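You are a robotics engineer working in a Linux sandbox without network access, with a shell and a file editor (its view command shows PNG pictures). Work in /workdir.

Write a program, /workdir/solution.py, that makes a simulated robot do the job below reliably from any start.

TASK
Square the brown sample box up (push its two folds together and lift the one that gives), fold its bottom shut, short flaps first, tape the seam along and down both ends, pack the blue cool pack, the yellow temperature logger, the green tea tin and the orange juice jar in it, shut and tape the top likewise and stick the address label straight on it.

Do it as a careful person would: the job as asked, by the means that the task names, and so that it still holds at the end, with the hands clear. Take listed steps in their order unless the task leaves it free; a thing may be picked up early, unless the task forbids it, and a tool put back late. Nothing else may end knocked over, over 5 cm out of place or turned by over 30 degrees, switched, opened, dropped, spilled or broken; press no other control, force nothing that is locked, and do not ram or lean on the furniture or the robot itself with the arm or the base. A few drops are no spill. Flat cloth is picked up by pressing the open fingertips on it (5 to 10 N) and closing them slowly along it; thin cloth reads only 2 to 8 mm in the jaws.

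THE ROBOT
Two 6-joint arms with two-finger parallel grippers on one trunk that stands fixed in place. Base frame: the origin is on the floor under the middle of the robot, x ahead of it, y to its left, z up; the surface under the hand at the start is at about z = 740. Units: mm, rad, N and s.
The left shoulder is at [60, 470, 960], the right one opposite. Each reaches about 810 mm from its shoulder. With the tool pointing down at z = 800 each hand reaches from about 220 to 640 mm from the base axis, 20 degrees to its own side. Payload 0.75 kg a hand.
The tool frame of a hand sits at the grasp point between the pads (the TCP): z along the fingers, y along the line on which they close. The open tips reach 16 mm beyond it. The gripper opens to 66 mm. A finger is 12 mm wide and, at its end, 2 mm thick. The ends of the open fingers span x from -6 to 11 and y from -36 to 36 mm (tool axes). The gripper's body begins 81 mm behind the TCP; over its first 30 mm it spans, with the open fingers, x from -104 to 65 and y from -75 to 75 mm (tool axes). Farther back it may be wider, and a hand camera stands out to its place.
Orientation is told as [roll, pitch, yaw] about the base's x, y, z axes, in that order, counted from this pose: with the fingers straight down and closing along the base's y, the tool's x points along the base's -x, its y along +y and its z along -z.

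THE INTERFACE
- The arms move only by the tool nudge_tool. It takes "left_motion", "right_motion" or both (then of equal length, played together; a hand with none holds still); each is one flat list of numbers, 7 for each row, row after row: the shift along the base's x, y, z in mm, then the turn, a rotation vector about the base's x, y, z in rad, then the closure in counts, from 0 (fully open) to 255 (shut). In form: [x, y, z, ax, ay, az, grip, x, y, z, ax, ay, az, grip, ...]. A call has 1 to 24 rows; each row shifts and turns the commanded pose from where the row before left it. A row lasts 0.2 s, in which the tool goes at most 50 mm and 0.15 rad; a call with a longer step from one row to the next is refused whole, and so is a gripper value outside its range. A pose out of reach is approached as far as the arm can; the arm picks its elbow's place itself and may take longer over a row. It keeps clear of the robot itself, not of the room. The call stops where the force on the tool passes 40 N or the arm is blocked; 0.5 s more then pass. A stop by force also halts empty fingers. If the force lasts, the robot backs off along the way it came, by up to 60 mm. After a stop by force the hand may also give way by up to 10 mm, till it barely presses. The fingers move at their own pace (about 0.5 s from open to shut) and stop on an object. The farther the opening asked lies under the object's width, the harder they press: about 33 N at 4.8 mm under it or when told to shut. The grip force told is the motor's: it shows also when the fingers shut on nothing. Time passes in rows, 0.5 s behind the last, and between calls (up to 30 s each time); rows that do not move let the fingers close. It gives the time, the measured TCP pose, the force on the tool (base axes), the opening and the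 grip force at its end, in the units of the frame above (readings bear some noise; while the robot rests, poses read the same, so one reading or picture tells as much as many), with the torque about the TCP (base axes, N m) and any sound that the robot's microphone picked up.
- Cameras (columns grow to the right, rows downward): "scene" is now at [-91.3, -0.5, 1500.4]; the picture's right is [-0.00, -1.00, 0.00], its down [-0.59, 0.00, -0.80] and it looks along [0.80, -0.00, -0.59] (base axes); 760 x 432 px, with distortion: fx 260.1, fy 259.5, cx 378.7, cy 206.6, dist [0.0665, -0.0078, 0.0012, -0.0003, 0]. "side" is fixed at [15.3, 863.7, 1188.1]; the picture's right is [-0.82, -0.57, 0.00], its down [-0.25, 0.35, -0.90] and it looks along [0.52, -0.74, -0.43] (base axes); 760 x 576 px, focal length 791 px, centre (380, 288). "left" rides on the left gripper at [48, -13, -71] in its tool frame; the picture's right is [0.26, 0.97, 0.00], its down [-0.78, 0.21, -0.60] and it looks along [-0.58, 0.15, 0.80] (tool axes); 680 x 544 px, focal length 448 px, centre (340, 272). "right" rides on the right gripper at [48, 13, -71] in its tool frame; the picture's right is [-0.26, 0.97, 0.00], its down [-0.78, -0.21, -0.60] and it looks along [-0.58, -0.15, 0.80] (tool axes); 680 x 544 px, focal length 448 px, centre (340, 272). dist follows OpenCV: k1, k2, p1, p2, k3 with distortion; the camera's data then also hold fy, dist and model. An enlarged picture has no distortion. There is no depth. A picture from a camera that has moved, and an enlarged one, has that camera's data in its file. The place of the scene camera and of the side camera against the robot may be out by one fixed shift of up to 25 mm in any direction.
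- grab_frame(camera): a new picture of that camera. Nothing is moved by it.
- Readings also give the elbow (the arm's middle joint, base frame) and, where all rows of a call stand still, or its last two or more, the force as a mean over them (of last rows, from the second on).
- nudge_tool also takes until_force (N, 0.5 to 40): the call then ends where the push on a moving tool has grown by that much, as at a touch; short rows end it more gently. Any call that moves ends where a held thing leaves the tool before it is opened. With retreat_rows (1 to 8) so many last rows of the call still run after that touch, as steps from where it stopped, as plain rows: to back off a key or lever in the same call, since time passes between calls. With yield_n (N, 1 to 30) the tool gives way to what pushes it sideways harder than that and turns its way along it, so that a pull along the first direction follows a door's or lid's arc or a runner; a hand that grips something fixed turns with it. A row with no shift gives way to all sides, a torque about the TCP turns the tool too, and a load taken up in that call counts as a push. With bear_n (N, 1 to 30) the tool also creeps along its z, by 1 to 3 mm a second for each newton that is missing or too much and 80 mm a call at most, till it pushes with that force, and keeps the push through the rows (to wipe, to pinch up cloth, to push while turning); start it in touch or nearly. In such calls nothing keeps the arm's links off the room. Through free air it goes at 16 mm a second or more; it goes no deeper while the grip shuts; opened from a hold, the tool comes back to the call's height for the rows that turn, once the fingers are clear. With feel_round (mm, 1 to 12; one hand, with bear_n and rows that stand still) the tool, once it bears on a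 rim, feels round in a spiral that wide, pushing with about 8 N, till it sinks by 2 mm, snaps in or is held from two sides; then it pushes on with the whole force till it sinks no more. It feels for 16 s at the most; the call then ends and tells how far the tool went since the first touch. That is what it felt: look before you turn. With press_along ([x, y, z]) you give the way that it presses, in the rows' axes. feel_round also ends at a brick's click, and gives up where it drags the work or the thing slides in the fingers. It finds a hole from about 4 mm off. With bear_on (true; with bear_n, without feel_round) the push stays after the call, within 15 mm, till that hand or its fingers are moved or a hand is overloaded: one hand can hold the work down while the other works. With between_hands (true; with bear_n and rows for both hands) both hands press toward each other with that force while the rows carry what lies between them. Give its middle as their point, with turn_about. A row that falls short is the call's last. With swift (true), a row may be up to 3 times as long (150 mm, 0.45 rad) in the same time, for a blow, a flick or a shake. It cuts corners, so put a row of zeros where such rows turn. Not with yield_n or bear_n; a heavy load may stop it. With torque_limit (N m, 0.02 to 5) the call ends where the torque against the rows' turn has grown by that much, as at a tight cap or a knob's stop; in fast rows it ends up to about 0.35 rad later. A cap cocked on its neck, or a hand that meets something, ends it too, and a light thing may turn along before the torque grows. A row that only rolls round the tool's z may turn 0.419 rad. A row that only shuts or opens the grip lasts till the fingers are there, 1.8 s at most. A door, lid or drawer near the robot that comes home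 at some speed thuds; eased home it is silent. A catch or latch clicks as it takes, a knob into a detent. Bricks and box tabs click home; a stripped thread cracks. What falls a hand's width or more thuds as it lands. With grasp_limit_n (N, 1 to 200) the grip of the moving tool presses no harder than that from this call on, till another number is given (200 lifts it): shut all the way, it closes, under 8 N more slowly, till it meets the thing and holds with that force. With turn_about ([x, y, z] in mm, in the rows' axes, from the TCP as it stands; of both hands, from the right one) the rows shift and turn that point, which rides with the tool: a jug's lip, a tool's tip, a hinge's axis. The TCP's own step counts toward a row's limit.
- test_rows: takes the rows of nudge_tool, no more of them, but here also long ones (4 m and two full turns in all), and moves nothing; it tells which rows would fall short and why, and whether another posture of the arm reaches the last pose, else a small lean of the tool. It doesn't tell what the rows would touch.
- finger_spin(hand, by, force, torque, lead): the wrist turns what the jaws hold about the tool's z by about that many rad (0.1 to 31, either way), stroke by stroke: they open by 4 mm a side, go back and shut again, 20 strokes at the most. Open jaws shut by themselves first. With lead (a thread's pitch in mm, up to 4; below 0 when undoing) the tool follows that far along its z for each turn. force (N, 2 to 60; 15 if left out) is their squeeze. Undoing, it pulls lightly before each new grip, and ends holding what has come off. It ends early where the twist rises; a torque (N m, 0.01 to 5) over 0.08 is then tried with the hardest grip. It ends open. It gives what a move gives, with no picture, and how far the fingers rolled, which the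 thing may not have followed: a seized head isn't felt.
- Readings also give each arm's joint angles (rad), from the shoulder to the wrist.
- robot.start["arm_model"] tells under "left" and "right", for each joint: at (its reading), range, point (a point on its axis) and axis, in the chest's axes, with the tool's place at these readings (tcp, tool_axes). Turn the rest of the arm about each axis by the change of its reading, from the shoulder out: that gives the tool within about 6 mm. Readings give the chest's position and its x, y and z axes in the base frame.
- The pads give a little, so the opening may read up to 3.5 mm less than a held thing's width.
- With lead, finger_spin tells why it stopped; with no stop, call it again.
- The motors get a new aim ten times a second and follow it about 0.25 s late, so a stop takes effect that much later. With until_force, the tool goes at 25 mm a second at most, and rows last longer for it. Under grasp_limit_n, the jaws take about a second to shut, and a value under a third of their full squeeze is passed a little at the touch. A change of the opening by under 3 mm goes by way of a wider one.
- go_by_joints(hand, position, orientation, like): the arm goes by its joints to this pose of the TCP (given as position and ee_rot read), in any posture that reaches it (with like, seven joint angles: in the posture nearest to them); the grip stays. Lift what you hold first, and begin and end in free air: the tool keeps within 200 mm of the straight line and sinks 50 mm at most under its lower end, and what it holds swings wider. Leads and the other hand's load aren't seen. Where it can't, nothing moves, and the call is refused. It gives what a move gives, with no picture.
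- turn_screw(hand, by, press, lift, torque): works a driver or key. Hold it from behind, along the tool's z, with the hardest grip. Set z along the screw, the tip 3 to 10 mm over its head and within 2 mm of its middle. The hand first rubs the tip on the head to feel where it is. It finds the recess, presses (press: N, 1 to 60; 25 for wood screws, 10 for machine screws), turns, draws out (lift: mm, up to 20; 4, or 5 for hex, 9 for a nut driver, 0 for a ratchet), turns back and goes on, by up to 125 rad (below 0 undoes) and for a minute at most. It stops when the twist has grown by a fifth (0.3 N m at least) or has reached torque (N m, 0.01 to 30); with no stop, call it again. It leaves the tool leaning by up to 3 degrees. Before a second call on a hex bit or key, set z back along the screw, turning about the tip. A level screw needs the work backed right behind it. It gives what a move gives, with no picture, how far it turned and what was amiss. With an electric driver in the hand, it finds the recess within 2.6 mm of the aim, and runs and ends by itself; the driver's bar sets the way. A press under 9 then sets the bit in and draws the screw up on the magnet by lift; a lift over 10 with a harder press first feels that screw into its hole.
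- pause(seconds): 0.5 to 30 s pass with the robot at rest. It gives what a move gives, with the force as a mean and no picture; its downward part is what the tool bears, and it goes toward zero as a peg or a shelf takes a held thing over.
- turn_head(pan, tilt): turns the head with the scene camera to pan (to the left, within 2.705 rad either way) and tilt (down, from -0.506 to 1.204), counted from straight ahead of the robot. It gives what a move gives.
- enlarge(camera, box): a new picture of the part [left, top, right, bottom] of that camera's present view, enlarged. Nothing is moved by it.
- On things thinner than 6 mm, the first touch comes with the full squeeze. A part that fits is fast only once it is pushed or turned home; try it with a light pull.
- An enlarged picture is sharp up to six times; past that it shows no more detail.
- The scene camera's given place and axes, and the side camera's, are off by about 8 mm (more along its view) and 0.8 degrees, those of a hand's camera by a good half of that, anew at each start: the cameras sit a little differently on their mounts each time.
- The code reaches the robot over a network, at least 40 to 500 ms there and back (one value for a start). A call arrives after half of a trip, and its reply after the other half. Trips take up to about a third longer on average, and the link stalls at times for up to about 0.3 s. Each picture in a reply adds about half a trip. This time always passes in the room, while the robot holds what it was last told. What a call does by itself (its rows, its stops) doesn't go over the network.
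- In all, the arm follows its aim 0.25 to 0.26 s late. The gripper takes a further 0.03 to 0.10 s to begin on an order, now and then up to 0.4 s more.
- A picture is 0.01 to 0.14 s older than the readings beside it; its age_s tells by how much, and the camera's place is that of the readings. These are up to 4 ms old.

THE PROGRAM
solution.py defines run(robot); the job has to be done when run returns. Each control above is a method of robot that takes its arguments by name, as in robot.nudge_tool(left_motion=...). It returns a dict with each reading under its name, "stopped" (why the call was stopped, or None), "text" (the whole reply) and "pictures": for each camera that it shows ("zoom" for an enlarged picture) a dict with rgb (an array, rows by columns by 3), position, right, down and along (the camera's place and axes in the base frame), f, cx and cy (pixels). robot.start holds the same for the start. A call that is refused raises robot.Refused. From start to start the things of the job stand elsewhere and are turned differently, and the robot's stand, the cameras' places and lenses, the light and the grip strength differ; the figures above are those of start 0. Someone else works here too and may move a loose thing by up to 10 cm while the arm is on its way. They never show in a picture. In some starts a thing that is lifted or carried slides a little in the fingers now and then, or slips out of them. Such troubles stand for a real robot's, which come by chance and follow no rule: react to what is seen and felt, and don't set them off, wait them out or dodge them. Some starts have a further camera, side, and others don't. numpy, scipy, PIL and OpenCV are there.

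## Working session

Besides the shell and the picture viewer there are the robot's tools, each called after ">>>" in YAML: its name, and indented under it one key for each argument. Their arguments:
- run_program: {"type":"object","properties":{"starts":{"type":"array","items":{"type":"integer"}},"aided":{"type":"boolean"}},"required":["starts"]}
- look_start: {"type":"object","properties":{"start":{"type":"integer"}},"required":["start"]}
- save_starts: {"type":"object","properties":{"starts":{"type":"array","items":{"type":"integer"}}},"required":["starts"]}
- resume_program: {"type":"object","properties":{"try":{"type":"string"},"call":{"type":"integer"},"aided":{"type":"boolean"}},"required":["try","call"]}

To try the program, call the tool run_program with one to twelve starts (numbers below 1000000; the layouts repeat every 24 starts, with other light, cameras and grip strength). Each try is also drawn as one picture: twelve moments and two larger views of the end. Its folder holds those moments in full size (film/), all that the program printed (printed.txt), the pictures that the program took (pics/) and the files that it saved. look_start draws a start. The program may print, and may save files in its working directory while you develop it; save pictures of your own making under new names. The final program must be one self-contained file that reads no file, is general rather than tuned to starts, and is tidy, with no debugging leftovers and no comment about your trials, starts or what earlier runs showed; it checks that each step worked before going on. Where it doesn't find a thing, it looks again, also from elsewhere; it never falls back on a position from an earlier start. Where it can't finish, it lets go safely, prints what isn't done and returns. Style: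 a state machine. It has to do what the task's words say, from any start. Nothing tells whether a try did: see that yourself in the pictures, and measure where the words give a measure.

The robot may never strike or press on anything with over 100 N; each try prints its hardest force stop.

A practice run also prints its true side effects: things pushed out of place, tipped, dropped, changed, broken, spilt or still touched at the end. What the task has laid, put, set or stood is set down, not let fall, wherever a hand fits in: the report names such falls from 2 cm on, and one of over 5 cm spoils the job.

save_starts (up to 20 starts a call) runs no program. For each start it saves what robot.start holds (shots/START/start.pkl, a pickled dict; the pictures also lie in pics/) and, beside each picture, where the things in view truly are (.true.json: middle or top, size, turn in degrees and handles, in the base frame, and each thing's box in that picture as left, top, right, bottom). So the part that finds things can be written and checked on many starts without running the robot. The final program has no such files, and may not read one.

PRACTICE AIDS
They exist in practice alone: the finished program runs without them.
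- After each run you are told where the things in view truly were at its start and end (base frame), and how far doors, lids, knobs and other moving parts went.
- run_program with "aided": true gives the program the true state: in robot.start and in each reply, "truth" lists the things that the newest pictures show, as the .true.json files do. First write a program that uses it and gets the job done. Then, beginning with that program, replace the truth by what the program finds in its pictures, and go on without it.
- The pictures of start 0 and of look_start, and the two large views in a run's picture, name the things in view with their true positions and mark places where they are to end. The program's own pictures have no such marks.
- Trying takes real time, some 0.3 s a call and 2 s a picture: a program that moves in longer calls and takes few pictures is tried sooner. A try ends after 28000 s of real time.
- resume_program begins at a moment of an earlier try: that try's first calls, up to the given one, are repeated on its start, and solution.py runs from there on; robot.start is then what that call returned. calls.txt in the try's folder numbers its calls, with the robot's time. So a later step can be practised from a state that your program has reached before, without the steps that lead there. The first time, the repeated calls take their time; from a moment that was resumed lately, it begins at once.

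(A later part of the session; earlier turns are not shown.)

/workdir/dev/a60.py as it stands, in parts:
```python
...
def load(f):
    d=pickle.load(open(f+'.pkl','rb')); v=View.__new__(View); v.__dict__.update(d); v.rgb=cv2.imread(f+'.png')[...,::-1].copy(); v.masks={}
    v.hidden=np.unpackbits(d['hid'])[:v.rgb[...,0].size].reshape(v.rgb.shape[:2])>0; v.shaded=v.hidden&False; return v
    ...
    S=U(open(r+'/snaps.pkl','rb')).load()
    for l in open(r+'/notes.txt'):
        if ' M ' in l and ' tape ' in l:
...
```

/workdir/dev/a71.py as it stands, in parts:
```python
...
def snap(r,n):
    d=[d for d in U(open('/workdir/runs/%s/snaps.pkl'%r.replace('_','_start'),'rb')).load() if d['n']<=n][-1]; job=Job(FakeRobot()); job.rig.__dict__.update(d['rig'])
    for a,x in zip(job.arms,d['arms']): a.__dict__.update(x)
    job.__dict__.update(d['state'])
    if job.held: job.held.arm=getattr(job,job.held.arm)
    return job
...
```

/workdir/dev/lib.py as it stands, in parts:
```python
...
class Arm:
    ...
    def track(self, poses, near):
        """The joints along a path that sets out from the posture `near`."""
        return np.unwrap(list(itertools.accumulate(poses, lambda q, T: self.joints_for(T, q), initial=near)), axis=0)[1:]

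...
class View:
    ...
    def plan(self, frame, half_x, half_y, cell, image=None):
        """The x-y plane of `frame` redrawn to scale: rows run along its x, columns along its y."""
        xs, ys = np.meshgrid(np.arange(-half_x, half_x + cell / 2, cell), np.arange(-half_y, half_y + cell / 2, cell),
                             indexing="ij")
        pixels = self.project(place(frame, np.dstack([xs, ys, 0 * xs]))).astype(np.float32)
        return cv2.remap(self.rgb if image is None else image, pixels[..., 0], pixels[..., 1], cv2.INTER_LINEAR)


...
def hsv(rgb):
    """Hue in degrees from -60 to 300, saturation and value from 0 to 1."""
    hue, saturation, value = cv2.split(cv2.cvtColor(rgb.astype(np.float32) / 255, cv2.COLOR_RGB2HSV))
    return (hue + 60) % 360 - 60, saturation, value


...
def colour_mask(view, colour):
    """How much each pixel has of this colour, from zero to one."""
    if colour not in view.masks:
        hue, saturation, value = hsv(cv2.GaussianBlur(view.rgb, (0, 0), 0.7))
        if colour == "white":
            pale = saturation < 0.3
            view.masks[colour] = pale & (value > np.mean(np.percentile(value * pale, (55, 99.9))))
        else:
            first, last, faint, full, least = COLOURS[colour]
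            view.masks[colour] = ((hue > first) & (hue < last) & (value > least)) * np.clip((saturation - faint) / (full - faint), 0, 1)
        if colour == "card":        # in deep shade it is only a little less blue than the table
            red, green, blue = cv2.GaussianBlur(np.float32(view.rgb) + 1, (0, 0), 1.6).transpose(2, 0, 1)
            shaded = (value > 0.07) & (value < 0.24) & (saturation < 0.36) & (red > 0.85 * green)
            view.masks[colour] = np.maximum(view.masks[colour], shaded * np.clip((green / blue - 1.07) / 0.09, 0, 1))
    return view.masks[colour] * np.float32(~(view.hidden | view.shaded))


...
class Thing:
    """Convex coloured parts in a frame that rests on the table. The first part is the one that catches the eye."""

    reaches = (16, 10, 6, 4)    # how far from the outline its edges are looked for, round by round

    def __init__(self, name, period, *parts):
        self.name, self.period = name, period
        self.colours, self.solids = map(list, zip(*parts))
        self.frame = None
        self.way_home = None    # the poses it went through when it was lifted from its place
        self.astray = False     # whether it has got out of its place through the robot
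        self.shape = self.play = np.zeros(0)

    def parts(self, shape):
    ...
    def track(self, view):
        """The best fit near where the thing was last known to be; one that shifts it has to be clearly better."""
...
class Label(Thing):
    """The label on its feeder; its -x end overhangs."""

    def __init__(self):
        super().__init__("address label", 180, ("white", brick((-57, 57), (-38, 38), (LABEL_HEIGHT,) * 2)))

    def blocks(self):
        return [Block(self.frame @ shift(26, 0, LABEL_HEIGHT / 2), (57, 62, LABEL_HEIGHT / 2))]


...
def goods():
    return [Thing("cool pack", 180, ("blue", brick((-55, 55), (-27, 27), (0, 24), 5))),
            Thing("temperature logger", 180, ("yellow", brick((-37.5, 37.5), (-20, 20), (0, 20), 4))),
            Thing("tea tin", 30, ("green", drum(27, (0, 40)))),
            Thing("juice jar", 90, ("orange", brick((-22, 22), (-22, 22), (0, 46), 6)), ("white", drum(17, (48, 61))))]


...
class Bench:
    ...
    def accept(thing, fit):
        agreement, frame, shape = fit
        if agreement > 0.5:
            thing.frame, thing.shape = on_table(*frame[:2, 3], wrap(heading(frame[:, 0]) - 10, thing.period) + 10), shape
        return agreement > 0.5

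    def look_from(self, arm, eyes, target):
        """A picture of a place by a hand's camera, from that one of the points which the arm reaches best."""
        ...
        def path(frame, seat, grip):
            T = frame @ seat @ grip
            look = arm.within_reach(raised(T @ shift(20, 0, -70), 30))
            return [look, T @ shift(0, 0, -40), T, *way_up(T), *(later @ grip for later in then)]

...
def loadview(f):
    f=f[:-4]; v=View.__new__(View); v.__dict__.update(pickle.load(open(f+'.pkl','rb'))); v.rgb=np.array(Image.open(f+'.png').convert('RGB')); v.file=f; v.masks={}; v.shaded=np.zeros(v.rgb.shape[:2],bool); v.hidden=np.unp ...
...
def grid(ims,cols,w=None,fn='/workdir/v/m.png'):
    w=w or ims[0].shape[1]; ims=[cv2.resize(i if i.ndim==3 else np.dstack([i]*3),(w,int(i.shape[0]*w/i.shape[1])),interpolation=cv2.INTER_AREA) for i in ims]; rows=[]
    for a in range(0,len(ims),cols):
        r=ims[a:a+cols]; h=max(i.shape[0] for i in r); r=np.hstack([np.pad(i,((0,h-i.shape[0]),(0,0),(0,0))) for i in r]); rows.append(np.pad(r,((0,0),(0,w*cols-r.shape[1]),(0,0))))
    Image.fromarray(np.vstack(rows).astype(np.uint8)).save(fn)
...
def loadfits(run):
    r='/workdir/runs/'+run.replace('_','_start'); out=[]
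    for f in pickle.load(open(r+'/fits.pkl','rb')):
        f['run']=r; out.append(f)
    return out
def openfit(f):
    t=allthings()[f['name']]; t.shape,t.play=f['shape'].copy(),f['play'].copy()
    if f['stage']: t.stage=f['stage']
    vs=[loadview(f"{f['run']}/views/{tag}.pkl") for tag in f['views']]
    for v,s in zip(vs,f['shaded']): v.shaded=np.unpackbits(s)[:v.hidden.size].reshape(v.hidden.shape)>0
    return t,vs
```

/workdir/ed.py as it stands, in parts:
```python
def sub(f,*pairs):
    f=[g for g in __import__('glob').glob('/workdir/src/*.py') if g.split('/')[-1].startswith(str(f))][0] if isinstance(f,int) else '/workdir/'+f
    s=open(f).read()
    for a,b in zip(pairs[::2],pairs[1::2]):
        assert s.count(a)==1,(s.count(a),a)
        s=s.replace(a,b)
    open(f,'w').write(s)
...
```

```bash
cd /workdir && sed -n 480,860p src/60_job.py
```

```text
        return "stand_up" if box.shape[0] > 73 else "square_up" if box.shape[0] > 20 else "make_room"

    def fold_short_flaps(self):
        """Folds them far past level, so that they lie level once they have sprung back."""
        box = self.box
        self.bring_box(40)
        self.left.opening = self.right.opening = 20
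        paths = self.approach(lambda sign: [raised(on_short_flap(box.centre, sign, -35), 50)]
                              + [on_short_flap(box.centre, sign, angle) for angle in range(-20, 171, 10)])
        self.follow(paths, 1, 2, free=True)
        self.follow(paths, 2, speed=70)
        self.rig.move({arm: path[:11:-1] + [raised(path[10], 100)] for arm, path in paths.items()})
        box.shape[3:], box.play[3:] = 88, 0
        return "fold_long_flaps"

    def fold_long_flaps(self):
        box = self.box
        self.bring_box(slanted=True)
        view = self.masked(self.close_up(box.points(), 60), box)
        if max(box.stands_out(view, flap, 0) for flap in (3, 4)) > 0.7 and self.tries() < 3:
            raise Trouble("a short flap still stands up")
        self.left.opening = self.right.opening = 0
        angles = np.linspace(box.shape[1:3].min() - 18, 90, 14)
        paths = self.approach(lambda sign: [raised(on_long_flap(box.centre, sign, angles[0] - 20), 60)]
                              + [on_long_flap(box.centre, sign, angle) for angle in angles])
        self.follow(paths, 1, 2, free=True)
        for first, last in ((2, 10), (10, None)):
            self.follow(paths, first, last, speed=60)
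            if max(np.linalg.norm(arm.trail()) for arm in self.arms) > 32:
                raise Trouble("a long flap does not go down")
        self.rig.press({arm: -7 * Z for arm in self.arms})
        self.left.push = self.right.push = np.zeros(3)
        self.rig.move({arm: path[:7:-1] + [raised(path[6], 70)] for arm, path in paths.items()}, speed=70)
        box.shape[1:3], box.play[1:3] = 47, 20
        return "hold_shut"

    def hold_shut(self):
        box, left = self.box, self.left
        left.opening = OPENING
        self.swing({self.right: rest_pose(self.right)})
        paths = self.approach(lambda sign: [astride_seam(box.top, height) for height in (110, 80, 4)], [left])
        self.follow(paths, 1, 2, free=True)
        self.rig.settle(left)
        self.follow(paths, 2, speed=50)
        self.rig.press({left: -14 * Z})
        box.shape[:], box.play[:] = 90, 0
        if abs(left.trail()[2]) > 14 or not self.glance(box):
            raise Trouble("the flaps are not shut under my hand")
        box.play[1:3] = 25
        return "take_gun"

    def lift_gun(self, then=()):
        def way_up(T):
            return max((on_edge(T, aside) for aside in (0, 10, 20, 30)),
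                       key=lambda way: min(self.clearance([way[0], *between(*way[:2], 3)], self.neighbours(self.gun)), 14))

        if not self.held:
            seats = [turn(X, lean, GUN_GRIP[:3, 3]) for lean in range(0, 19, 2)]
            self.pick(self.right, self.gun, seats, [GUN_GRIP @ turn(Y, tilt) for tilt in (0, 5, 10)], 22, 50, way_up, then)
            self.lift(4.3, [(*ROLLER - 15 * X, 35)])

    def take_gun(self):
        self.lift_gun([gun_at(self.box.top, *stop) for stop in TAPING_COURSE])
        return "check_gun"

    def check_gun(self):
        self.swing({self.right: [gun_at(self.box.top, *stop) @ self.held.first_grip for stop in TAPING_COURSE]})
        self.held.check()
        if (self.see_gun_in_hand() and self.held.has_stayed(14, 16)) or self.tries() % 3 == 0:
            return "tape"
        self.put_back()
        return "take_gun"

    def roller(self, drooping=False):
        """Where the gun's roller is: along the seam and over it. A nose that is held back or droops pries the jaws apart."""
        grip, angle = self.held.grip, np.interp(self.right.width - self.held.width, (0.3, 0.7, 1.5, 4), (0, 4, 7, 14))
        twisted = turn(Z, -angle if drooping else angle, grip[:3, 3])
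        return place(inverse(self.box.top) @ self.right.now @ inverse(grip) @ twisted, ROLLER)[::2]

    def roll(self, *stops, push=(0, 0), **options):
        """Leads the roller through stops (along the seam, over it, the handle's slope), pushing along and up."""
        self.right.push = self.box.top[:3, ::2] @ push
        self.rig.move({self.right: [gun_at(self.box.top, *stop) @ self.held.grip for stop in stops]}, **options)
        self.held.check()
        if self.right.width > self.held.width + 5.5:
            raise Trouble("the tape gun is caught and pries my fingers open")

    def roll_on(self, stop, way, mark, **options):
        """Leads the roller to a stop and on along a way, till it has got to a mark in spite of what holds it back."""
        stop = np.array(stop, float)
        for _ in range(5):
            self.roll(stop, speed=40, **options)
            short = (mark - self.roller(drooping=stop[2] < 45)) @ way
            if short < 0:
                return stop
            stop[:2] += vec(*way) * (short + 3)
        raise Trouble("the tape gun is caught")

    def first_slope(self):
        """How flat the handle can lie at the far wall, where a sign may stand behind it."""
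        def room_behind(slope):
            butt = place(gun_at(self.box.top, -160, -36, slope), (-108, 0, 30))
            return min((sign.distance(butt) for sign in self.signs), default=100)

        return next((slope for slope in range(148, 124, -2) if room_behind(slope) > 35), 124)

    def last_slope(self):
        """How flat the handle can lie at the near wall, where the robot keeps the hand off its plate."""
        def height_of_hand(slope):
            q = self.right.joints_for(gun_at(self.box.top, OFF_END, -42, slope) @ self.held.grip, self.right.aim_joints)
            return place(self.right.command_for(q, 0), -95 * Z)[2]

        return next((slope for slope in range(6, 30) if height_of_hand(slope) > 934), 30)

    def tape(self):
        box, rig, left, right = self.box, self.rig, self.left, self.right
        right.push_point = place(inverse(self.held.grip), ROLLER)
        box.frame = box.frame @ shift((-5, 0, 5)[self.tries() % 3], 0, 0)       # a further strip is aimed a little aside
        slope = self.first_slope()
        self.roll((-160, -36, slope), free=True)
        rig.settle(right, within=2.5)
        self.held.width = right.width
        self.roll((-OFF_END, -36, slope), speed=40)
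        rig.press({right: 7 * box.top[:3, 0]})
        height = self.roll_on((3 - OFF_END, 0, slope + 10), (0, 1), -12, push=(7, 0))[1]
        self.roll((-OFF_END, max(height, 28), slope - 8), (-OFF_END, 28, 105), speed=50)
        along = self.roll_on((-103, 28, 88), (1, 0), -111)[0]
        self.roll((along, 12, 85), push=(0, -5), speed=30)
        self.roll((-70, 12, 85), push=(1, -5), speed=50)
        self.roll((-15, 12, 80), push=(1, -5), speed=50)
        self.held.grip = shift(14 - self.roller()[1], 0, 0) @ self.held.grip    # the box's top tells where the roller is
        left.push = np.zeros(3)
        rig.move({left: [raised(left.goal, 40), shift(0, 80, 110) @ left.goal]}, speed=80)
        self.swing({left: [beside_seam(box.top, height) for height in (50, 0)]})
        rig.move({left: beside_seam(box.top, 4)}, speed=50)
        rig.press({left: -12 * Z})
        self.roll_on((128, 12, 66), (1, 0), 113, push=(0, -5))
        slope = self.last_slope()
        height = self.roll_on((OFF_END + 5, 12, slope - 10), (0, -1), -9, free=True)[1]
        self.roll((OFF_END - 1, height, slope - 10), speed=30)
        rig.press({right: -7 * box.top[:3, 0]})
        self.roll((OFF_END - 5, height - 30, slope), push=(-7, 0), speed=40)
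        self.roll((OFF_END - 3, height - 30, 58), push=(-4, 0))
        self.roll((OFF_END + 25, -25, 58), (175, 60, 65), (150, 100, 75), speed=70)
        left.push = np.zeros(3)
        rig.move({left: shift(0, 40, 90) @ left.goal})
        return "return_gun"

    def return_gun(self):
        if self.held:
            self.put_back()
        self.hands_away()
        self.box.shape[1:3] = 80
        self.see(self.box)
        if self.tries() < 4:
            self.see(self.gun)
            self.gun.astray = self.gun.off(self.gun.way_home[0]) > OUT_OF_PLACE
        return "fetch_gun" if self.gun.astray and self.tries() < 3 else "check_tape"

    def fetch_gun(self):
        self.lift_gun()
        return "return_gun"

    def taped_along(self):
        """Sees at which places the seam on top, and then the near end wall, are taped."""
        view = self.close_up(self.box.points())
        return (tape_contrast(view, self.box.top, range(-110, 111, 20)) > 0.15,
                tape_contrast(view, self.box.end_wall(0), (12, 31, 50)) > 0.15)

    def check_tape(self):
        """The tape is to run all along the seam and well down both ends."""
        box = self.box
        if self.taped_along()[0].mean() < 0.5:
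            raise Trouble("the seam is not taped")
        box.shape[:], box.play[:] = 90, 0
        self.see(box)
        seam, near = self.taped_along()
        eyes = place(box.top, [(-270, 130, 100), (-230, 150, 100), (-260, 70, 120)])
        far = tape_contrast(self.look_from(self.right, eyes, place(box.end_wall(180), 25 * X)), box.end_wall(180), (12, 31, 50)) > 0.15
        self.hands_away()
        depth = 3 if self.tries() == 1 else 2
        if not all([*seam, *near[:depth], *far[:depth]]):
            raise Trouble("the tape has gaps")
        self.to_do.pop(0)
        return "turn_over" if box.stage == "bottom" else "take_label"

    def turn_over(self):
        self.bring_box()
        self.carry(turning_over, self.station())
        return "check_turned"

    def check_turned(self):
        self.hands_away()
        self.see(self.box)
        if self.taped_along()[0].mean() > 0.7:
            return "turn_over"
        self.box.stage, self.box.shape, self.box.play = "top", vec(90, 0, 0, 0, 0), vec(4, 5, 5, 5, 5)
        self.see(self.box)
        return "spread_flaps"

    def spread_flaps(self):
        """Bends the long flaps outward to let the hand in."""
        box = self.box
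        self.bring_box(60)
        self.left.opening = self.right.opening = 0
        paths = self.approach(lambda sign: [raised(inside_long_flap(box.centre, sign, 10), 70)]
                              + [inside_long_flap(box.centre, sign, angle) for angle in range(10, -81, -10)])
        self.follow(paths, 1, 2, free=True)
        self.follow(paths, 2, speed=60)
        self.rig.move({arm: path[:2:-1] + path[:1] for arm, path in paths.items()}, speed=90)
        box.shape[1:3], box.play[1:3] = -30, 20
        self.hands_away()
        self.see(box)
        return "pack" if box.stage == "top" and self.packed < len(self.goods) else "fold_short_flaps"

    def pack(self):
        box, left = self.box, self.left
        thing, (across, height, yaw, *how, width, weight) = self.goods[self.packed], PACKING[self.packed]

        def spot(over=0.0, spread=1.0):
            return box.centre @ shift(across * spread, 0, FLOOR + height + over) @ turn(Z, yaw)

        def sinks(over, spread):
            self.rig.move({left: spot(over, spread) @ grip}, speed=50)
            return left.now[2, 3] < left.goal[2, 3] + 8

        if left.ease([spot(over) @ item_grip(*how) for over in (130, -5)])[0] < 0.1:
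            self.bring_box(15)
            self.hands_away()
        self.pick(left, thing, [turn(Z, angle) for angle in range(0, 360, thing.period)], [item_grip(*how)], width, OPENING)
        self.lift(weight)
        grip = self.held.grip
        self.approach(lambda sign: [shift(0, 70, 0) @ spot(195 - height) @ grip, spot() @ grip], [left])
        above = spot(75, 0.85) @ grip
        self.rig.move({left: [shift(0, 15, 55) @ above, above]}, free=True)
        self.rig.settle(left)
        for spread in (1, 1.08, 1.16):
            self.rig.move({left: [raised(left.goal, max(spot(55)[2, 3] - (left.goal @ inverse(grip))[2, 3], 0)), spot(55, spread) @ grip]}, speed=50)
            if sinks(28, spread) and sinks(10, spread):
                break
        else:
            raise Trouble("the %s does not go down into the box" % thing.name)
        self.set_down(spot(0, spread) @ grip)
        self.rig.move({left: [shift(0, 15, 100) @ left.goal, shift(0, 70, 180) @ left.goal]})
        return "check_packed"

    def check_packed(self):
        thing, centre = self.goods[self.packed], self.box.centre
        view = self.look_from(self.left, place(centre, [(0, y, 300) for y in (30, 70)]), place(centre, FLOOR * Z))
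        seen = view.plan(centre, 80, 110, 1, colour_mask(view, thing.colours[-1])).sum()
        if seen < 300:
            self.mislay(thing)
            raise Trouble("the %s is not in the box" % thing.name)
        self.loose = [other for other in self.loose if other is not thing]
        self.packed += 1
        self.to_do.pop(0)
        return "pack" if self.packed < len(self.goods) else "fold_short_flaps"

    def label_spot(self, height=0.0):
        """Where the label is aimed: it lands a little short and turned."""
        return self.box.centre @ LABEL_PLACE @ shift(2, 6, height) @ turn(Z, 2)

    def on_label(self, x, y, height):
        return tips(self.label_spot() @ shift(x, y, height) @ turn(Z, 20), (0, 0, 0), (0, -cos(52), -sin(52)), X)

    def take_label(self):
        label = self.label
        if heading(self.box.frame[:, 0]) > 57:          # the right wrist would be straight over the box
            self.carry(shifting, on_table(*self.box.frame[:2, 3], 46))
            self.hands_away()
        self.pick(self.right, label, [np.eye(4)], [label_grip(bearing) for bearing in (45, 60, 75, 90)], 4, 44,
                  then=[self.label_spot(over - LABEL_HEIGHT) for over in (110, 0)])
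        self.rig.move({self.right: [label.frame @ shift(-back, 0, up) @ self.held.grip for back, up in ((15, 15), (30, 130))]}, speed=50)
        return "lay_label"

    def lay_label(self):
        """Lowers the label on the box, pins it with the left hand and draws the right fingers out."""
        rig, left, right = self.rig, self.left, self.right
        grip = shift(0, 0, -LABEL_HEIGHT) @ self.held.grip
        left.opening = 50
        self.approach(lambda sign: [self.on_label(-10, 55, 120), self.on_label(20, 5, 0)] if sign > 0
                      else [self.label_spot(over) @ grip for over in (110, 0)])
        if self.glance(self.label):
            raise Slip("the label has stayed on its feeder")
        rig.move({right: self.label_spot(90) @ grip}, free=True)
        rig.settle(right)
        self.unload()
        rig.move({right: self.label_spot(4) @ grip}, speed=40)
        rig.move({left: [self.on_label(20, 5, 30), self.on_label(20, 5, 4)]}, speed=70)
        rig.press({left: -10 * Z})
        rig.jaws({right: 10}, 5)
        rig.move({right: pose(-55 * unit(right.goal[:3, 2] * (1, 1, 0))) @ right.goal}, speed=30)
        rig.move({right: raised(right.goal, 90)})
        self.swing({right: rest_pose(right)})
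        for x, y in ((-20, -22), (-20, 22), (20, 22), (20, -22)):
            left.push = np.zeros(3)
            rig.move({left: [raised(left.goal, 25), self.on_label(x, y, 25), self.on_label(x, y, 4)]}, speed=70)
            rig.press({left: -7 * Z})
        left.push = np.zeros(3)
        rig.move({left: raised(left.goal, 80)})
        return "check_label"

    def check_label(self):
        if self.held:
            return "lay_label"
        self.hands_away()
        self.see(self.box)
        guess = self.box.centre @ LABEL_PLACE @ shift(0, 0, -LABEL_HEIGHT)
        agreement, frame, _ = self.label.fit([self.close_up(self.box.points(), 0)], guess, reaches=(30, 16, 8, 4))
        if agreement < 0.5:
            self.mislay(self.label)
            raise Trouble("the label is not on the box")
        if abs(heading((inverse(guess) @ frame)[:, 0])) < 8:
            self.to_do.pop(0)
        return "finish"

    def finish(self):
        if self.to_do:
            self.let_go()
        if self.held:
            self.attempt(self.lay_down)
            self.let_go()
        if self.gun.astray and not (self.attempt(self.glance, self.gun) and self.gun.off(self.gun.way_home[0]) < OUT_OF_PLACE):
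            self.to_do.append("put the tape gun back in its place")
        print("Not done: " + ", ".join(self.to_do) if self.to_do else "The parcel is done.")
        return "done"

    def ease_off(self, arm):
        """Takes a hand off what it touches and up."""
        away = -2 * arm.push
        if self.held and self.held.arm is arm and self.held.thing is self.gun:
            away = 15 * unit((arm.goal - self.box.frame)[:3, 3] * (1, 1, 0))
        if not (self.held and self.held.arm is arm):
            arm.opening = min(arm.width + 10, OPENING)
        back, arm.push = pose(away) @ arm.goal, np.zeros(3)
        self.rig.move({arm: [back, arm.within_reach(raised(back, np.clip(1040 - back[2, 3], 70, 170)))]}, speed=70)

    def let_go(self):
        """Eases the hands off, puts back what is held, save the sticky label, and takes the hands out of the way."""
        for arm in self.arms[::-1]:
            self.attempt(self.ease_off, arm)
        if self.held and self.held.thing is not self.label:
            self.attempt(self.put_back)
        if not self.held:
            self.attempt(self.hands_away)

    def attempt(self, action, *arguments):
        """Gives what the action gives, or None if it runs into trouble."""
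        try:
            return action(*arguments)
        except (Trouble, ValueError, LookupError, cv2.error) as trouble:
            print("Trouble in %s: %s" % (action.__name__, trouble))
            if isinstance(trouble, Slip) and self.held:
                self.mislay(self.held.thing)
                self.unload()
            return None

    def tries(self):
        """How often the present state has been entered for the present step of the job."""
        return self.visits[self.state, len(self.to_do)]

    def advance(self):
        """Runs the present state and goes on to the next."""
        self.visits[self.state, len(self.to_do)] += 1
        if self.tries() > 7:
            self.state = "finish"
        following = self.attempt(getattr(self, self.state))
        if following is None:
            self.let_go()
        self.state = following or FALLBACK.get(self.state, self.state)


def run(robot):
    job = Job(robot)
    while job.state != "done":
        job.advance()
```

```bash
cd /workdir && cat b ed.py dev/job.py; tail -40 dev/lib.py; ls runs | tail -30
```

```text
#!/bin/bash
# b [experiment.py] : build solution.py (final form without argument) and dev/lib.py
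cd /workdir
python3 - "$@" <<'P'
import sys,glob
src='\n\n\n'.join(open(f).read().strip('\n') for f in sorted(glob.glob('src/*.py')))+'\n'
open('dev/lib.py','w').write(src+open('dev/off.py').read())
if len(sys.argv)>1: src+=open('dev/tail.py').read()+''.join(open(f).read() for f in sys.argv[1:])
compile(src,'solution.py','exec'); open('solution.py','w').write(src)
P
def sub(f,*pairs):
    f=[g for g in __import__('glob').glob('/workdir/src/*.py') if g.split('/')[-1].startswith(str(f))][0] if isinstance(f,int) else '/workdir/'+f
    s=open(f).read()
    for a,b in zip(pairs[::2],pairs[1::2]):
        assert s.count(a)==1,(s.count(a),a)
        s=s.replace(a,b)
    open(f,'w').write(s)
def redef(f,name,text):
    """replace def/class `name` (top level or method) by text"""
    import re,glob
    f=[g for g in glob.glob('/workdir/src/*.py') if g.split('/')[-1].startswith(str(f))][0]; s=open(f).read()
    m=list(re.finditer(r'^( *)(def|class) %s\b.*\n(?:(?:\1 +.*)?\n)*'%name,s,re.M)); assert len(m)==1,(name,len(m)); m=m[0]
    body=m.group(0); tail=body[len(body.rstrip('\n')):]
    open(f,'w').write(s[:m.start()]+(text.strip('\n')+tail if text else '')+s[m.end():])
_tc,_so,_tr,_att=tape_contrast,Box.stands_out,Arm.trail,Job.attempt; TROUBLES=[]
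def tape_contrast(v,f,p):
    if DRY: return np.ones(len(p))*(STATE['state']!='check_turned')
    r=_tc(v,f,p); note('  M',STATE['rig'].n,'tape' if v.joints is not None else 'strip',(r*10).round().astype(int)); return r
def _x(s,*a): r=0 if DRY else _so(s,*a); note('  M',STATE['rig'].n,'short flap %.2f'%r); return r
def _y(s): r=_tr(s)*(not DRY); note('  M',STATE['rig'].n,'trail',r); return r
def _z(s,f,*a):
    def g(*a):
        try: return f(*a)
        except Exception as e:
            TROUBLES.append(e); note('  T',s.rig.n,f.__name__,e); print(s.rig.n,end=' ')
            if not isinstance(e,Trouble): print([(x.name,x.lineno) for x in traceback.extract_tb(e.__traceback__)[1:]])
            if isinstance(e,Trouble): e.args=(str(e).split(';')[0].replace(' (the readings are from after the stop)',''),)
            raise
    g.__name__=f.__name__; return _att(s,g,*a)
Box.stands_out,Arm.trail,Job.attempt=_x,_y,_z
MAXT=9; STOP=None; FITS=[]
def name_of(t): return next((n for n in TRUTH if n.endswith(t.name)),None)
def flaps(): return ' '.join(f"{''.join(w[0] for w in n.split())}={t['now']:.0f}" for n,t in sorted(TRUTH.items()) if 'now' in t and (abs(t['now'])>.5))
def vs_truth(job,t,frame):
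    if 'gauge' not in STATE or not TRUTH: return ''
    g=STATE['gauge']
    if t is job.box:
        I=inverse(t.centre)@g
        return ' '.join(f"{n[0]}{n[1]}{place(I,TRUTH[n]['centre'])}" for n in('brown sample box','back wall','left wall','right wall') if n in TRUTH)+' '+flaps()
    n=name_of(t)
    if not n: return 'no truth'
    x=TRUTH[n]; c=place(inverse(frame)@g,x['centre'])
    if t is job.gun: return f"true off {c-(ROLL+(-36.8,-10,-1))} {place(inverse(frame)@g,x['handles'][0])-ROLL-(-130.6,-26.6,-1)} tilt {x['tilt']}"
    return f"true off {c} yaw {wrap(x['yaw']+heading(g[:,0])-heading(frame[:,0]),90):.1f} tilt {x['tilt']}"
_fit=Thing.fit
def _f(s,views,guess,*a,**k):
    if DRY: return (0. if s.name=='address label' and STATE['state']=='lay_label' else 1.),guess,s.shape
    r=_fit(s,views,guess,*a,**k)
    if STATE['state']=='check_label' and s.name!='box': print('label q %.1f'%r[0],six(inverse(guess)@r[1])[[0,1,5]])
    if not k or k.get('reaches')==s.reaches or ('dice' in k or k.get('reaches')==s.reaches[-3:]) and r[0]>s.last: s.last=r[0]; FITS.append(dict(n=STATE['rig'].n,state=STATE['state'],name=s.name,views=[getattr(v,'tag',None) for v in views],shaded=[np.packbits(v.shaded) for v in views],guess=guess,args=a,shape=s.shape.copy(),play=s.play.copy(),stage=getattr(s,"stage",None),r=copy.deepcopy(r),gauge=STATE.get('gauge')))
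    return r
Thing.fit=_f; Thing.last=0
_keep=keep
def keep(view,tag): _keep(view,tag); view.tag=tag
_see,_held,_roll,_cal=Bench.glance,Bench.see_gun_in_hand,Job.roll,calibrate
def _s(s,t,arm=None,**k):
    d=_see(s,t,arm,**k); note(' ',s.rig.n,'see',t.name,'q %.2f %s'%(t.last,'' if d else 'LOST'),t.frame[:2,3],'%.1f'%heading(t.frame[:,0]),t.shape if len(t.shape) else '',vs_truth(s,t,t.frame)); return d
def _h(s,*a):
    g=s.held.grip; r=_held(s,*a); h=s.held; note(' ',s.rig.n,'held',h.thing.name,'q %.2f'%r,six(g@inverse(h.grip)),'w',h.arm.width,vs_truth(s,h.thing,h.arm.now@inverse(h.grip))); return r
def _r(s,*a,**k): _roll(s,*a,**k); note('   ',s.rig.n,'roll',np.array(a[-1]),k.get('push',''),'->',place(inverse(s.box.top)@s.right.now@inverse(s.held.grip),ROLLER),'w',s.right.width,'q4 %.2f'%s.right.joints[4])
_press=Rig.press
def _pr(s,f):
    _press(s,f); note('   ',s.n,'press',*[f"{a.side[0]} {np.linalg.norm(a.push):.0f}N off {place(a.now,a.push_point)-place(a.goal,a.push_point)} F {a.force}" for a in f])
Bench.glance,Bench.see_gun_in_hand,Job.roll,Rig.press=_s,_h,_r,_pr
_reach=Arm.reach
def _re(s,poses,near):
    try: return _reach(s,poses,near)
    except Trouble:
        t=s.track(poses,near); m=np.minimum(t-JOINT_LOW,JOINT_HIGH-t)+SHORTFALL; i,j=np.unravel_index(m.argmin(),m.shape); b=STATE['box'].frame
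        print('  q%d=%.2f at %d/%d'%(j,t[i,j],i,len(t)),'/'.join(f.name for f in traceback.extract_stack()[-6:-1]),b is not None and np.r_[b[:2,3],heading(b[:,0])].round()); raise
Arm.reach=_re
def six(T): return np.r_[T[:3,3],np.degrees(rotvec_of(T[:3,:3]))]
def make_job(rig):
    job=Job(rig.robot if rig.robot.start['time_s']==0 else type('R',(),dict(start=pickle.load(open('/workdir/shots/3/start.pkl','rb')))))
    Thing.way_home=None; Thing.astray=False
    if 'loose' in STATE: STATE.setdefault('packed',sum(t not in STATE['loose'] for t in STATE['goods']))
    for k,v in job.__dict__.items(): STATE.setdefault(k,v)
    STATE.update(rig=rig,left=rig.left,right=rig.right,arms=rig.arms); job.__dict__=STATE; return job
def dry_world(job):
    def spot(s,view):
        n=name_of(s)
        if s is job.box: return .9+.1*(s.stage=='bottom'),s.frame,s.shape
        if n is None: return 1.,job.box.frame@shift(0,-420,0),s.shape
        x=TRUTH[n]; F=on_table(*x['centre'][:2],x['yaw']+90*(s is job.label)); return 1.,F@shift(-44,-15.6,0) if s is job.gun else F,s.shape
    c=Bench.carry; dice=np.random.default_rng()
    def carry(s,*a): c(s,*a); s.box.frame=s.box.frame@twist(dice.uniform(-1,1,6)*(9,9,0,0,0,3.5))@turn(Z,-1.2*s.packed*(a[1][1,0]>.5))
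    Bench.carry=carry; Box.spot=Thing.spot=spot; j=Rig.jaws; p=Bench.pick
    def pick(s,arm,t,seats,grips,width,*a,**k): s.rig.robot.floor={arm.side:width}; return p(s,arm,t,seats,grips,width,*a,**k)
    Bench.pick=pick; View.plan_=View.plan; View.plan=lambda s,f,*a: np.ones((40,40)) if a[:2]==(80,110) else s.plan_(f,*a)
def start_hook(job): pass
def main(rig,S,tag):
    job=make_job(rig); T0=dict(TRUTH)
    if DRY: dry_world(job)
    start_hook(job)
    try:
        while job.state not in('done',STOP):
            note('==',job.state,job.box.stage,'call',rig.n,'t',round(rig.t),'cpu %.0f'%time.process_time()); old=job.state
            job.advance()
            if len(TROUBLES)>MAXT*(not DRY): print('EXC too many troubles'); break
            if old=='survey' and 'left wall' in T0: STATE['gauge']=job.box.frame@shift(0,35,0)@inverse(on_table(*T0['left wall']['centre'][:2],T0['inside']['yaw']+90)); note('gauge',six(STATE['gauge']))
            rig.call('pause',seconds=0.5); _snap(rig)
    finally: print('ended in',job.state,job.box.stage,'call',rig.n,*(['TQ',*('%s %s %s %s %.1f;'%(*k,v) for k,v in TQ.items())] if TQ else [])); pickle.dump(FITS,open('fits.pkl','wb'))
def tq(a,q):
    elbow,wrist,axes,tool=a.links(q); hand=pose(wrist+HAND*tool[:,2],tool)@a.mirror
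    t=lambda f,at: np.cross(at-SHOULDER,f)@axes[1]/1000
    return t(-7.8*Z,SHOULDER+about_z(q[0])@about_y(q[1])@vec(20.7,0,226.5))+t(-7.2*Z,elbow+.63*(wrist-elbow))+t(-6.9*Z,wrist+tool@vec(-20,0,100))+t(-a.load[0]*Z,place(hand,a.load[1]))+t(-place(a.mirror,a.pushing),place(hand,a.push_point))
TQ={}; _rt=Arm.row_to
def _rw(a,q):
    if q[1]<a.aim_joints[1]-.004 and 'box' in STATE:
        t=tq(a,q); k=(a.side[0],STATE['state'],STATE['box'].stage[0],'near' if q[0]>1 else 'far')
        if t>TQ.get(k,10.2): TQ[k]=round(float(t),1)
    return _rt(a,q)
Arm.row_to=_rw
        self.state = following or FALLBACK.get(self.state, self.state)


def run(robot):
    job = Job(robot)
    while job.state != "done":
        job.advance()
# ---- offline helpers
import pickle,glob,os,sys,json
from PIL import Image
np.set_printoptions(precision=1, suppress=True, linewidth=200)
def loadview(f):
    f=f[:-4]; v=View.__new__(View); v.__dict__.update(pickle.load(open(f+'.pkl','rb'))); v.rgb=np.array(Image.open(f+'.png').convert('RGB')); v.file=f; v.masks={}; v.shaded=np.zeros(v.rgb.shape[:2],bool); v.hidden=np.unpackbits(v.hid).reshape(-1)[:v.shaded.size].reshape(v.shaded.shape)>0 if hasattr(v,'hid') else v.shaded; return v
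def views(run,pat='*'): return [loadview(f) for f in sorted(glob.glob(f'/workdir/runs/{run}/views/{pat}.png'))]
class FakeRobot:
    def __init__(s,i=3): s.start=pickle.load(open(f'/workdir/shots/{i}/start.pkl','rb'))
def grid(ims,cols,w=None,fn='/workdir/v/m.png'):
    w=w or ims[0].shape[1]; ims=[cv2.resize(i if i.ndim==3 else np.dstack([i]*3),(w,int(i.shape[0]*w/i.shape[1])),interpolation=cv2.INTER_AREA) for i in ims]; rows=[]
    for a in range(0,len(ims),cols):
        r=ims[a:a+cols]; h=max(i.shape[0] for i in r); r=np.hstack([np.pad(i,((0,h-i.shape[0]),(0,0),(0,0))) for i in r]); rows.append(np.pad(r,((0,0),(0,w*cols-r.shape[1]),(0,0))))
    Image.fromarray(np.vstack(rows).astype(np.uint8)).save(fn)
def overlay(v,t,frame=None,shape=None,crop=True,reach=2.5):
    frame=t.frame if frame is None else frame; parts=[place(frame,p) for p in t.parts(t.shape if shape is None else shape)]; o=Outline(v,t.colours,parts,reach); P=np.vstack(parts); px=v.project(P)
    lo=np.clip(px.min(0)-25,0,np.array(v.rgb.shape[1::-1])-40).astype(int) if crop else np.zeros(2,int); hi=np.clip(px.max(0)+25,lo+40,v.rgb.shape[1::-1]).astype(int) if crop else np.array(v.rgb.shape[1::-1])
    k=520/(hi-lo).max(); im=v.rgb.copy(); m=v.hidden|v.shaded; im[m]=im[m]*.6+(0,0,70); im=cv2.resize(im[lo[1]:hi[1],lo[0]:hi[0]],None,fx=k,fy=k,interpolation=cv2.INTER_CUBIC); Q=lambda p:np.int32(np.clip((p-lo+.5)*k,-5000,5000))
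    for p in parts: cv2.polylines(im,[cv2.convexHull(Q(v.project(p)))],True,(0,255,255),1)
    for p in o.found[o.good]: cv2.circle(im,tuple(Q(p).tolist()),2,(255,0,255),-1)
    return np.pad(im,((0,0),(0,max(0,520-im.shape[1])),(0,0)))
def allthings(): return {t.name:t for t in [Box(),tape_gun(),Label(),*goods()]}
def loadfits(run):
    r='/workdir/runs/'+run.replace('_','_start'); out=[]
    for f in pickle.load(open(r+'/fits.pkl','rb')):
        f['run']=r; out.append(f)
    return out
def openfit(f):
    t=allthings()[f['name']]; t.shape,t.play=f['shape'].copy(),f['play'].copy()
    if f['stage']: t.stage=f['stage']
    vs=[loadview(f"{f['run']}/views/{tag}.pkl") for tag in f['views']]
    for v,s in zip(vs,f['shaded']): v.shaded=np.unpackbits(s)[:v.hidden.size].reshape(v.hidden.shape)>0
    return t,vs
051_start0
051_start1
051_start2
051_start4
051_start5
051_start6
051_start7
052_start0
053_start7
054_start7
055_start14
055_start19
055_start2
055_start3
055_start6
055_start7
055_start9
056_start10
056_start11
056_start12
056_start13
056_start14
056_start19
056_start2
056_start3
057_start11
058_start11
059_start11
060_start19
061_start19
```

```bash
cd /workdir && python3 - <<'E'
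from ed import *
sub(50,'''            pale = saturation < 0.3
            view.masks[colour] = pale & (value > np.mean(np.percentile(value * pale, (55, 99.9))))
''','''            usual, brightest = np.percentile(value * (saturation < 0.3), (55, 99.9))
            view.masks[colour] = (saturation < 0.3) & (value > max((usual + brightest) / 2, 1.5 * usual))
''',
'''    reaches = (16, 10, 6, 4)    # how far from the outline its edges are looked for, round by round
''','''    reaches = (16, 10, 6, 4)    # how far from the outline its edges are looked for, round by round
    enough = 0.5                # so much of the outline has to agree with a picture
''',
'''    """The label on its feeder; its -x end overhangs."""

''','''    """The label on its feeder; its -x end overhangs."""

    enough = 0.75

''')
sub(60,'''        if agreement > 0.5:
            thing.frame, thing.shape''','''        if agreement > thing.enough:
            thing.frame, thing.shape''','''        return agreement > 0.5

    def look_from''','''        return agreement > thing.enough

    def look_from''')
E
./b dev/job.py; cat > dev/a80.py <<'E'
from lib import *
import sys
runs=[r.split('/')[-1].replace('_start','_') for r in sorted(glob.glob('/workdir/runs/05[1-6]_*')) if os.path.exists(r+'/fits.pkl')]
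for r in runs:
    out=[]; last=None
    for f in loadfits(r):
        if f['name']!='address label' or (f['n'],f['views'])==last: continue
        last=(f['n'],f['views'])
        try: t,vs=openfit(f)
        except Exception as e: continue
        t.frame=f['guess']; q=t.track(vs[0])[0]
        h,s,v=hsv(cv2.GaussianBlur(vs[0].rgb,(0,0),.7)); a,b=np.percentile(v*(s<.3),(55,99.9))
        out.append('%s/%s %.2f>%.2f(%.2f,%.2f)'%(f['state'][:4],f['views'][0][5],f['r'][0],q,a,b))
    print(r,*out)
E
cd dev && python3 a80.py
```

```text
051_0 stic/h 0.99>0.99(0.23,0.90) stic/r 0.99>0.99(0.24,0.96) stic/h 0.63>0.64(0.20,1.00) stic/h 0.49>0.59(0.20,1.00) stic/h 0.50>0.59(0.20,1.00) chec/h 1.00>1.00(0.25,1.00)
051_1 stic/h 0.99>0.99(0.18,0.84) stic/r 0.98>0.98(0.23,1.00) stic/h 1.00>1.00(0.21,0.84) stic/r 0.99>0.99(0.24,1.00) stic/h 0.66>0.67(0.21,0.92) stic/h 0.66>0.66(0.21,0.92) stic/h 0.63>0.65(0.21,0.92) chec/h 1.00>1.00(0.24,0.94)
051_2
051_4 stic/h 1.00>1.00(0.25,0.88) stic/r 1.00>1.00(0.23,0.99) stic/h 0.67>0.67(0.27,1.00) stic/h 0.69>0.69(0.28,1.00) stic/h 0.68>0.68(0.28,1.00) chec/h 1.00>1.00(0.32,1.00)
051_5 stic/h 1.00>1.00(0.19,0.74) stic/r 0.98>0.98(0.25,0.95) stic/h 0.70>0.70(0.21,0.91) stic/h 0.66>0.68(0.21,0.91) stic/h 0.67>0.67(0.21,0.91) chec/h 1.00>1.00(0.24,0.93)
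051_6 stic/h 0.99>0.99(0.21,0.78) stic/r 0.99>0.99(0.30,1.00) stic/h 0.99>0.99(0.21,0.85) stic/r 0.99>0.99(0.27,1.00) stic/h 0.67>0.67(0.22,0.95) stic/h 0.67>0.67(0.22,0.95) stic/h 0.67>0.68(0.22,0.95) chec/h 1.00>1.00(0.27,0.97)
051_7 stic/h 0.99>0.99(0.22,0.89) stic/r 0.98>0.98(0.24,0.97) stic/h 1.00>1.00(0.23,0.95) stic/r 0.98>0.98(0.25,0.98) stic/h 0.66>0.66(0.22,0.98) stic/h 0.66>0.67(0.23,0.98) stic/h 0.66>0.66(0.23,0.98) chec/h 1.00>1.00(0.26,1.00)
053_7
054_7
055_14
055_19
055_2
055_3
055_6 take/h 0.99>0.99(0.21,0.87) take/r 0.99>0.99(0.27,1.00) lay_/h 0.00>0.00(0.25,0.31)
055_7 take/h 1.00>1.00(0.22,0.94) take/r 0.97>0.97(0.25,0.98) lay_/h 0.00>0.00(0.27,0.42)
055_9 take/h 1.00>1.00(0.27,1.00) take/r 0.99>0.99(0.27,1.00) lay_/h 0.18>0.00(0.30,0.41)
056_10 take/h 1.00>1.00(0.23,0.93) take/r 0.97>0.98(0.23,0.91) lay_/h 0.00>0.00(0.26,0.43)
056_11
056_12 take/h 0.95>0.95(0.27,1.00) take/r 1.00>1.00(0.27,1.00) lay_/h 0.34>0.00(0.29,0.33) take/h 0.39>0.00(0.29,0.33) take/h 0.69>0.70(0.26,1.00) take/r 0.02>0.02(0.23,1.00) take/h 0.00>0.00(0.26,0.32) take/h 0.48>0.00(0.29,0.33) take/r 0.30>0.31(0.27,0.65) take/h 0.45>0.00(0.29,0.33) take/h 0.46>0.00(0.29,0.33) take/h 0.47>0.00(0.29,0.33) take/h 0.46>0.00(0.29,0.33) take/h 0.47>0.00(0.29,0.33) take/h 0.46>0.00(0.29,0.33)
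056_13 take/h 0.99>0.99(0.25,0.98) take/r 0.99>0.99(0.23,0.95) lay_/h 0.27>0.03(0.27,0.36)
056_14 take/h 1.00>1.00(0.24,0.92) take/r 1.00>1.00(0.27,1.00) take/h 1.00>1.00(0.24,0.94) take/r 1.00>1.00(0.27,1.00) take/h 1.00>1.00(0.24,0.93) take/r 1.00>1.00(0.26,0.99) take/h 0.99>1.00(0.24,0.93) take/r 1.00>1.00(0.25,0.96) take/h 1.00>1.00(0.24,0.93) take/r 0.98>0.98(0.20,1.00) take/h 1.00>1.00(0.24,0.93) take/r 0.98>0.98(0.20,1.00) take/h 1.00>1.00(0.24,0.93) take/r 0.99>0.99(0.20,1.00)
056_19 take/h 0.99>0.99(0.16,0.67) take/r 0.99>0.99(0.27,1.00) lay_/h 0.01>0.00(0.18,0.25)
056_2 take/h 0.99>0.99(0.23,0.91) take/r 0.99>0.99(0.22,0.81) lay_/h 0.00>0.00(0.32,0.38)
056_3 take/h 1.00>1.00(0.23,0.93) take/r 0.99>0.99(0.24,0.95) lay_/h 0.00>0.00(0.25,0.42)
```

```bash
cd /workdir && sed -i 's/    enough = 0.75/    enough = 0.8/' src/50_things.py && ls -t dev/*.py | head -5; cat dev/a79.py 2>/dev/null; cat dev/a78.py | head -30; head -12 dev/a71.py
```

```text
dev/a80.py
dev/lib.py
dev/a76.py
dev/job.py
dev/x1.py
import sys; sys.path.insert(0,'/workdir/dev')
import lib
from lib import *
class U(pickle.Unpickler):
    def persistent_load(s,n): return getattr(lib,n)
def snap(r,n):
    d=[d for d in U(open('/workdir/runs/%s/snaps.pkl'%r.replace('_','_start'),'rb')).load() if d['n']<=n][-1]; job=Job(FakeRobot()); job.rig.__dict__.update(d['rig'])
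    for a,x in zip(job.arms,d['arms']): a.__dict__.update(x)
    job.__dict__.update(d['state'])
    if job.held: job.held.arm=getattr(job,job.held.arm)
    return job
if __name__=='__main__':cat: dev/a78.py: No such file or directory
```

```bash
cd /workdir && ./b dev/job.py; cat > dev/a81.py <<'E'
import sys; sys.path.insert(0,'/workdir/dev')
from a71 import *
import re
data=[]
for r in sorted(glob.glob('/workdir/runs/05[3-6]_*')):
    name=r.split('/')[-1].replace('_start','_'); L=[l.split() for l in open(r+'/notes.txt') if l.startswith('==')]
    for a,b in zip(L,L[1:]):
        if a[1]!='check_packed': continue
        n0,n1=int(a[4]),int(b[4])
        fs=[f for f in glob.glob(r+'/views/*_left.png') if n0<int(f.split('/')[-1][:4])<=n1]
        if not fs: continue
        job=snap(name,n0); data.append((name,n0,job.packed,job.box.centre,sorted(fs)[0]))
pickle.dump(data,open('/workdir/dev/packed.pkl','wb')); print(len(data))
E
python3 dev/a81.py; cat > dev/a82.py <<'E'
import sys; sys.path.insert(0,'/workdir/dev')
from lib import *
data=pickle.load(open('/workdir/dev/packed.pkl','rb')); G=goods()
last=None
for name,n,k,C,f in data:
    v=loadview(f); o=[]
    for t in G:
        p=np.uint8(v.plan(C,80,110,1,colour_mask(v,t.colours[-1]))>.5)
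        o.append(int(2*cv2.distanceTransform(np.pad(p,1),cv2.DIST_L2,3).max()))
    if name!=last: print('\n',name,end=' '); last=name
    print(k,o,end=' ')
E
python3 dev/a82.py
```

```text
48

 055_2 0 [22, 0, 0, 5] 1 [16, 12, 0, 7] 2 [13, 11, 32, 19] 3 [16, 13, 43, 30] 
 055_6 0 [21, 0, 0, 5] 1 [16, 13, 0, 7] 2 [14, 12, 35, 18] 3 [15, 13, 47, 32] 
 055_7 0 [21, 0, 0, 5] 1 [17, 17, 0, 7] 2 [15, 11, 43, 1] 3 [17, 15, 47, 32] 
 055_9 0 [21, 0, 0, 5] 1 [15, 21, 0, 7] 2 [13, 15, 35, 19] 3 [14, 21, 44, 28] 
 056_10 0 [21, 0, 0, 3] 1 [13, 13, 0, 5] 2 [16, 11, 32, 16] 3 [13, 8, 0, 7] 
 056_12 0 [21, 0, 0, 5] 1 [17, 20, 0, 9] 2 [15, 10, 35, 13] 3 [15, 19, 46, 30] 
 056_13 0 [0, 0, 0, 1] 0 [19, 0, 0, 5] 1 [17, 12, 0, 6] 2 [12, 8, 38, 16] 3 [15, 13, 45, 28] 
 056_14 0 [21, 0, 0, 5] 1 [15, 19, 0, 7] 2 [13, 12, 45, 9] 3 [15, 20, 49, 29] 
 056_19 0 [21, 0, 0, 6] 1 [19, 0, 0, 7] 1 [15, 20, 0, 15] 2 [15, 15, 40, 15] 3 [19, 20, 47, 32] 
 056_2 0 [22, 0, 0, 5] 1 [16, 13, 0, 7] 2 [16, 21, 0, 7] 2 [13, 12, 34, 15] 3 [16, 13, 43, 30] 
 056_3 0 [0, 0, 0, 0] 0 [21, 0, 0, 5] 1 [16, 18, 0, 7] 2 [14, 11, 45, 10] 3 [15, 17, 47, 30] 
```

```bash
cd /workdir && cat > dev/a83.py <<'E'
import sys; sys.path.insert(0,'/workdir/dev')
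from lib import *
data=pickle.load(open('/workdir/dev/packed.pkl','rb')); G=goods()
ims=[loadview(f).rgb for name,n,k,C,f in data if name in('056_2','056_10')]
grid(ims,3,420)
E
python3 dev/a83.py; grep -n " T \|^  T\| ! " runs/056_start2/notes.txt runs/056_start10/notes.txt | cut -c1-200 | head -20
```

```text
runs/056_start2/notes.txt:48:  ! 153 ['heard: rip']
runs/056_start2/notes.txt:50:  ! 154 ['heard: rip']
runs/056_start2/notes.txt:52:  ! 155 ['heard: rip']
runs/056_start2/notes.txt:57:  ! 159 ['heard: rip']
runs/056_start2/notes.txt:59:  ! 160 ['heard: rip']
runs/056_start2/notes.txt:61:  ! 161 ['heard: rip, rip']
runs/056_start2/notes.txt:64:  ! 167 ['heard: rip, rip']
runs/056_start2/notes.txt:65:  ! 168 ['heard: rip, rip']
runs/056_start2/notes.txt:69:  ! 172 ['heard: rip']
runs/056_start2/notes.txt:71:  ! 173 ['heard: rip']
runs/056_start2/notes.txt:74:  ! 175 ['heard: snap']
runs/056_start2/notes.txt:118:  T 316 pack the tea tin does not go down into the box
runs/056_start2/notes.txt:120:  T 329 check_packed the tea tin is not in the box
runs/056_start2/notes.txt:166:  ! 470 ['heard: rip']
runs/056_start2/notes.txt:170:  ! 473 ['heard: rip']
runs/056_start2/notes.txt:172:  ! 474 ['heard: rip']
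runs/056_start2/notes.txt:176:  ! 477 ['heard: rip']
runs/056_start2/notes.txt:178:  ! 478 ['heard: rip']
runs/056_start2/notes.txt:180:  ! 479 ['heard: rip, rip']
runs/056_start2/notes.txt:183:  ! 485 ['heard: rip, rip']
```

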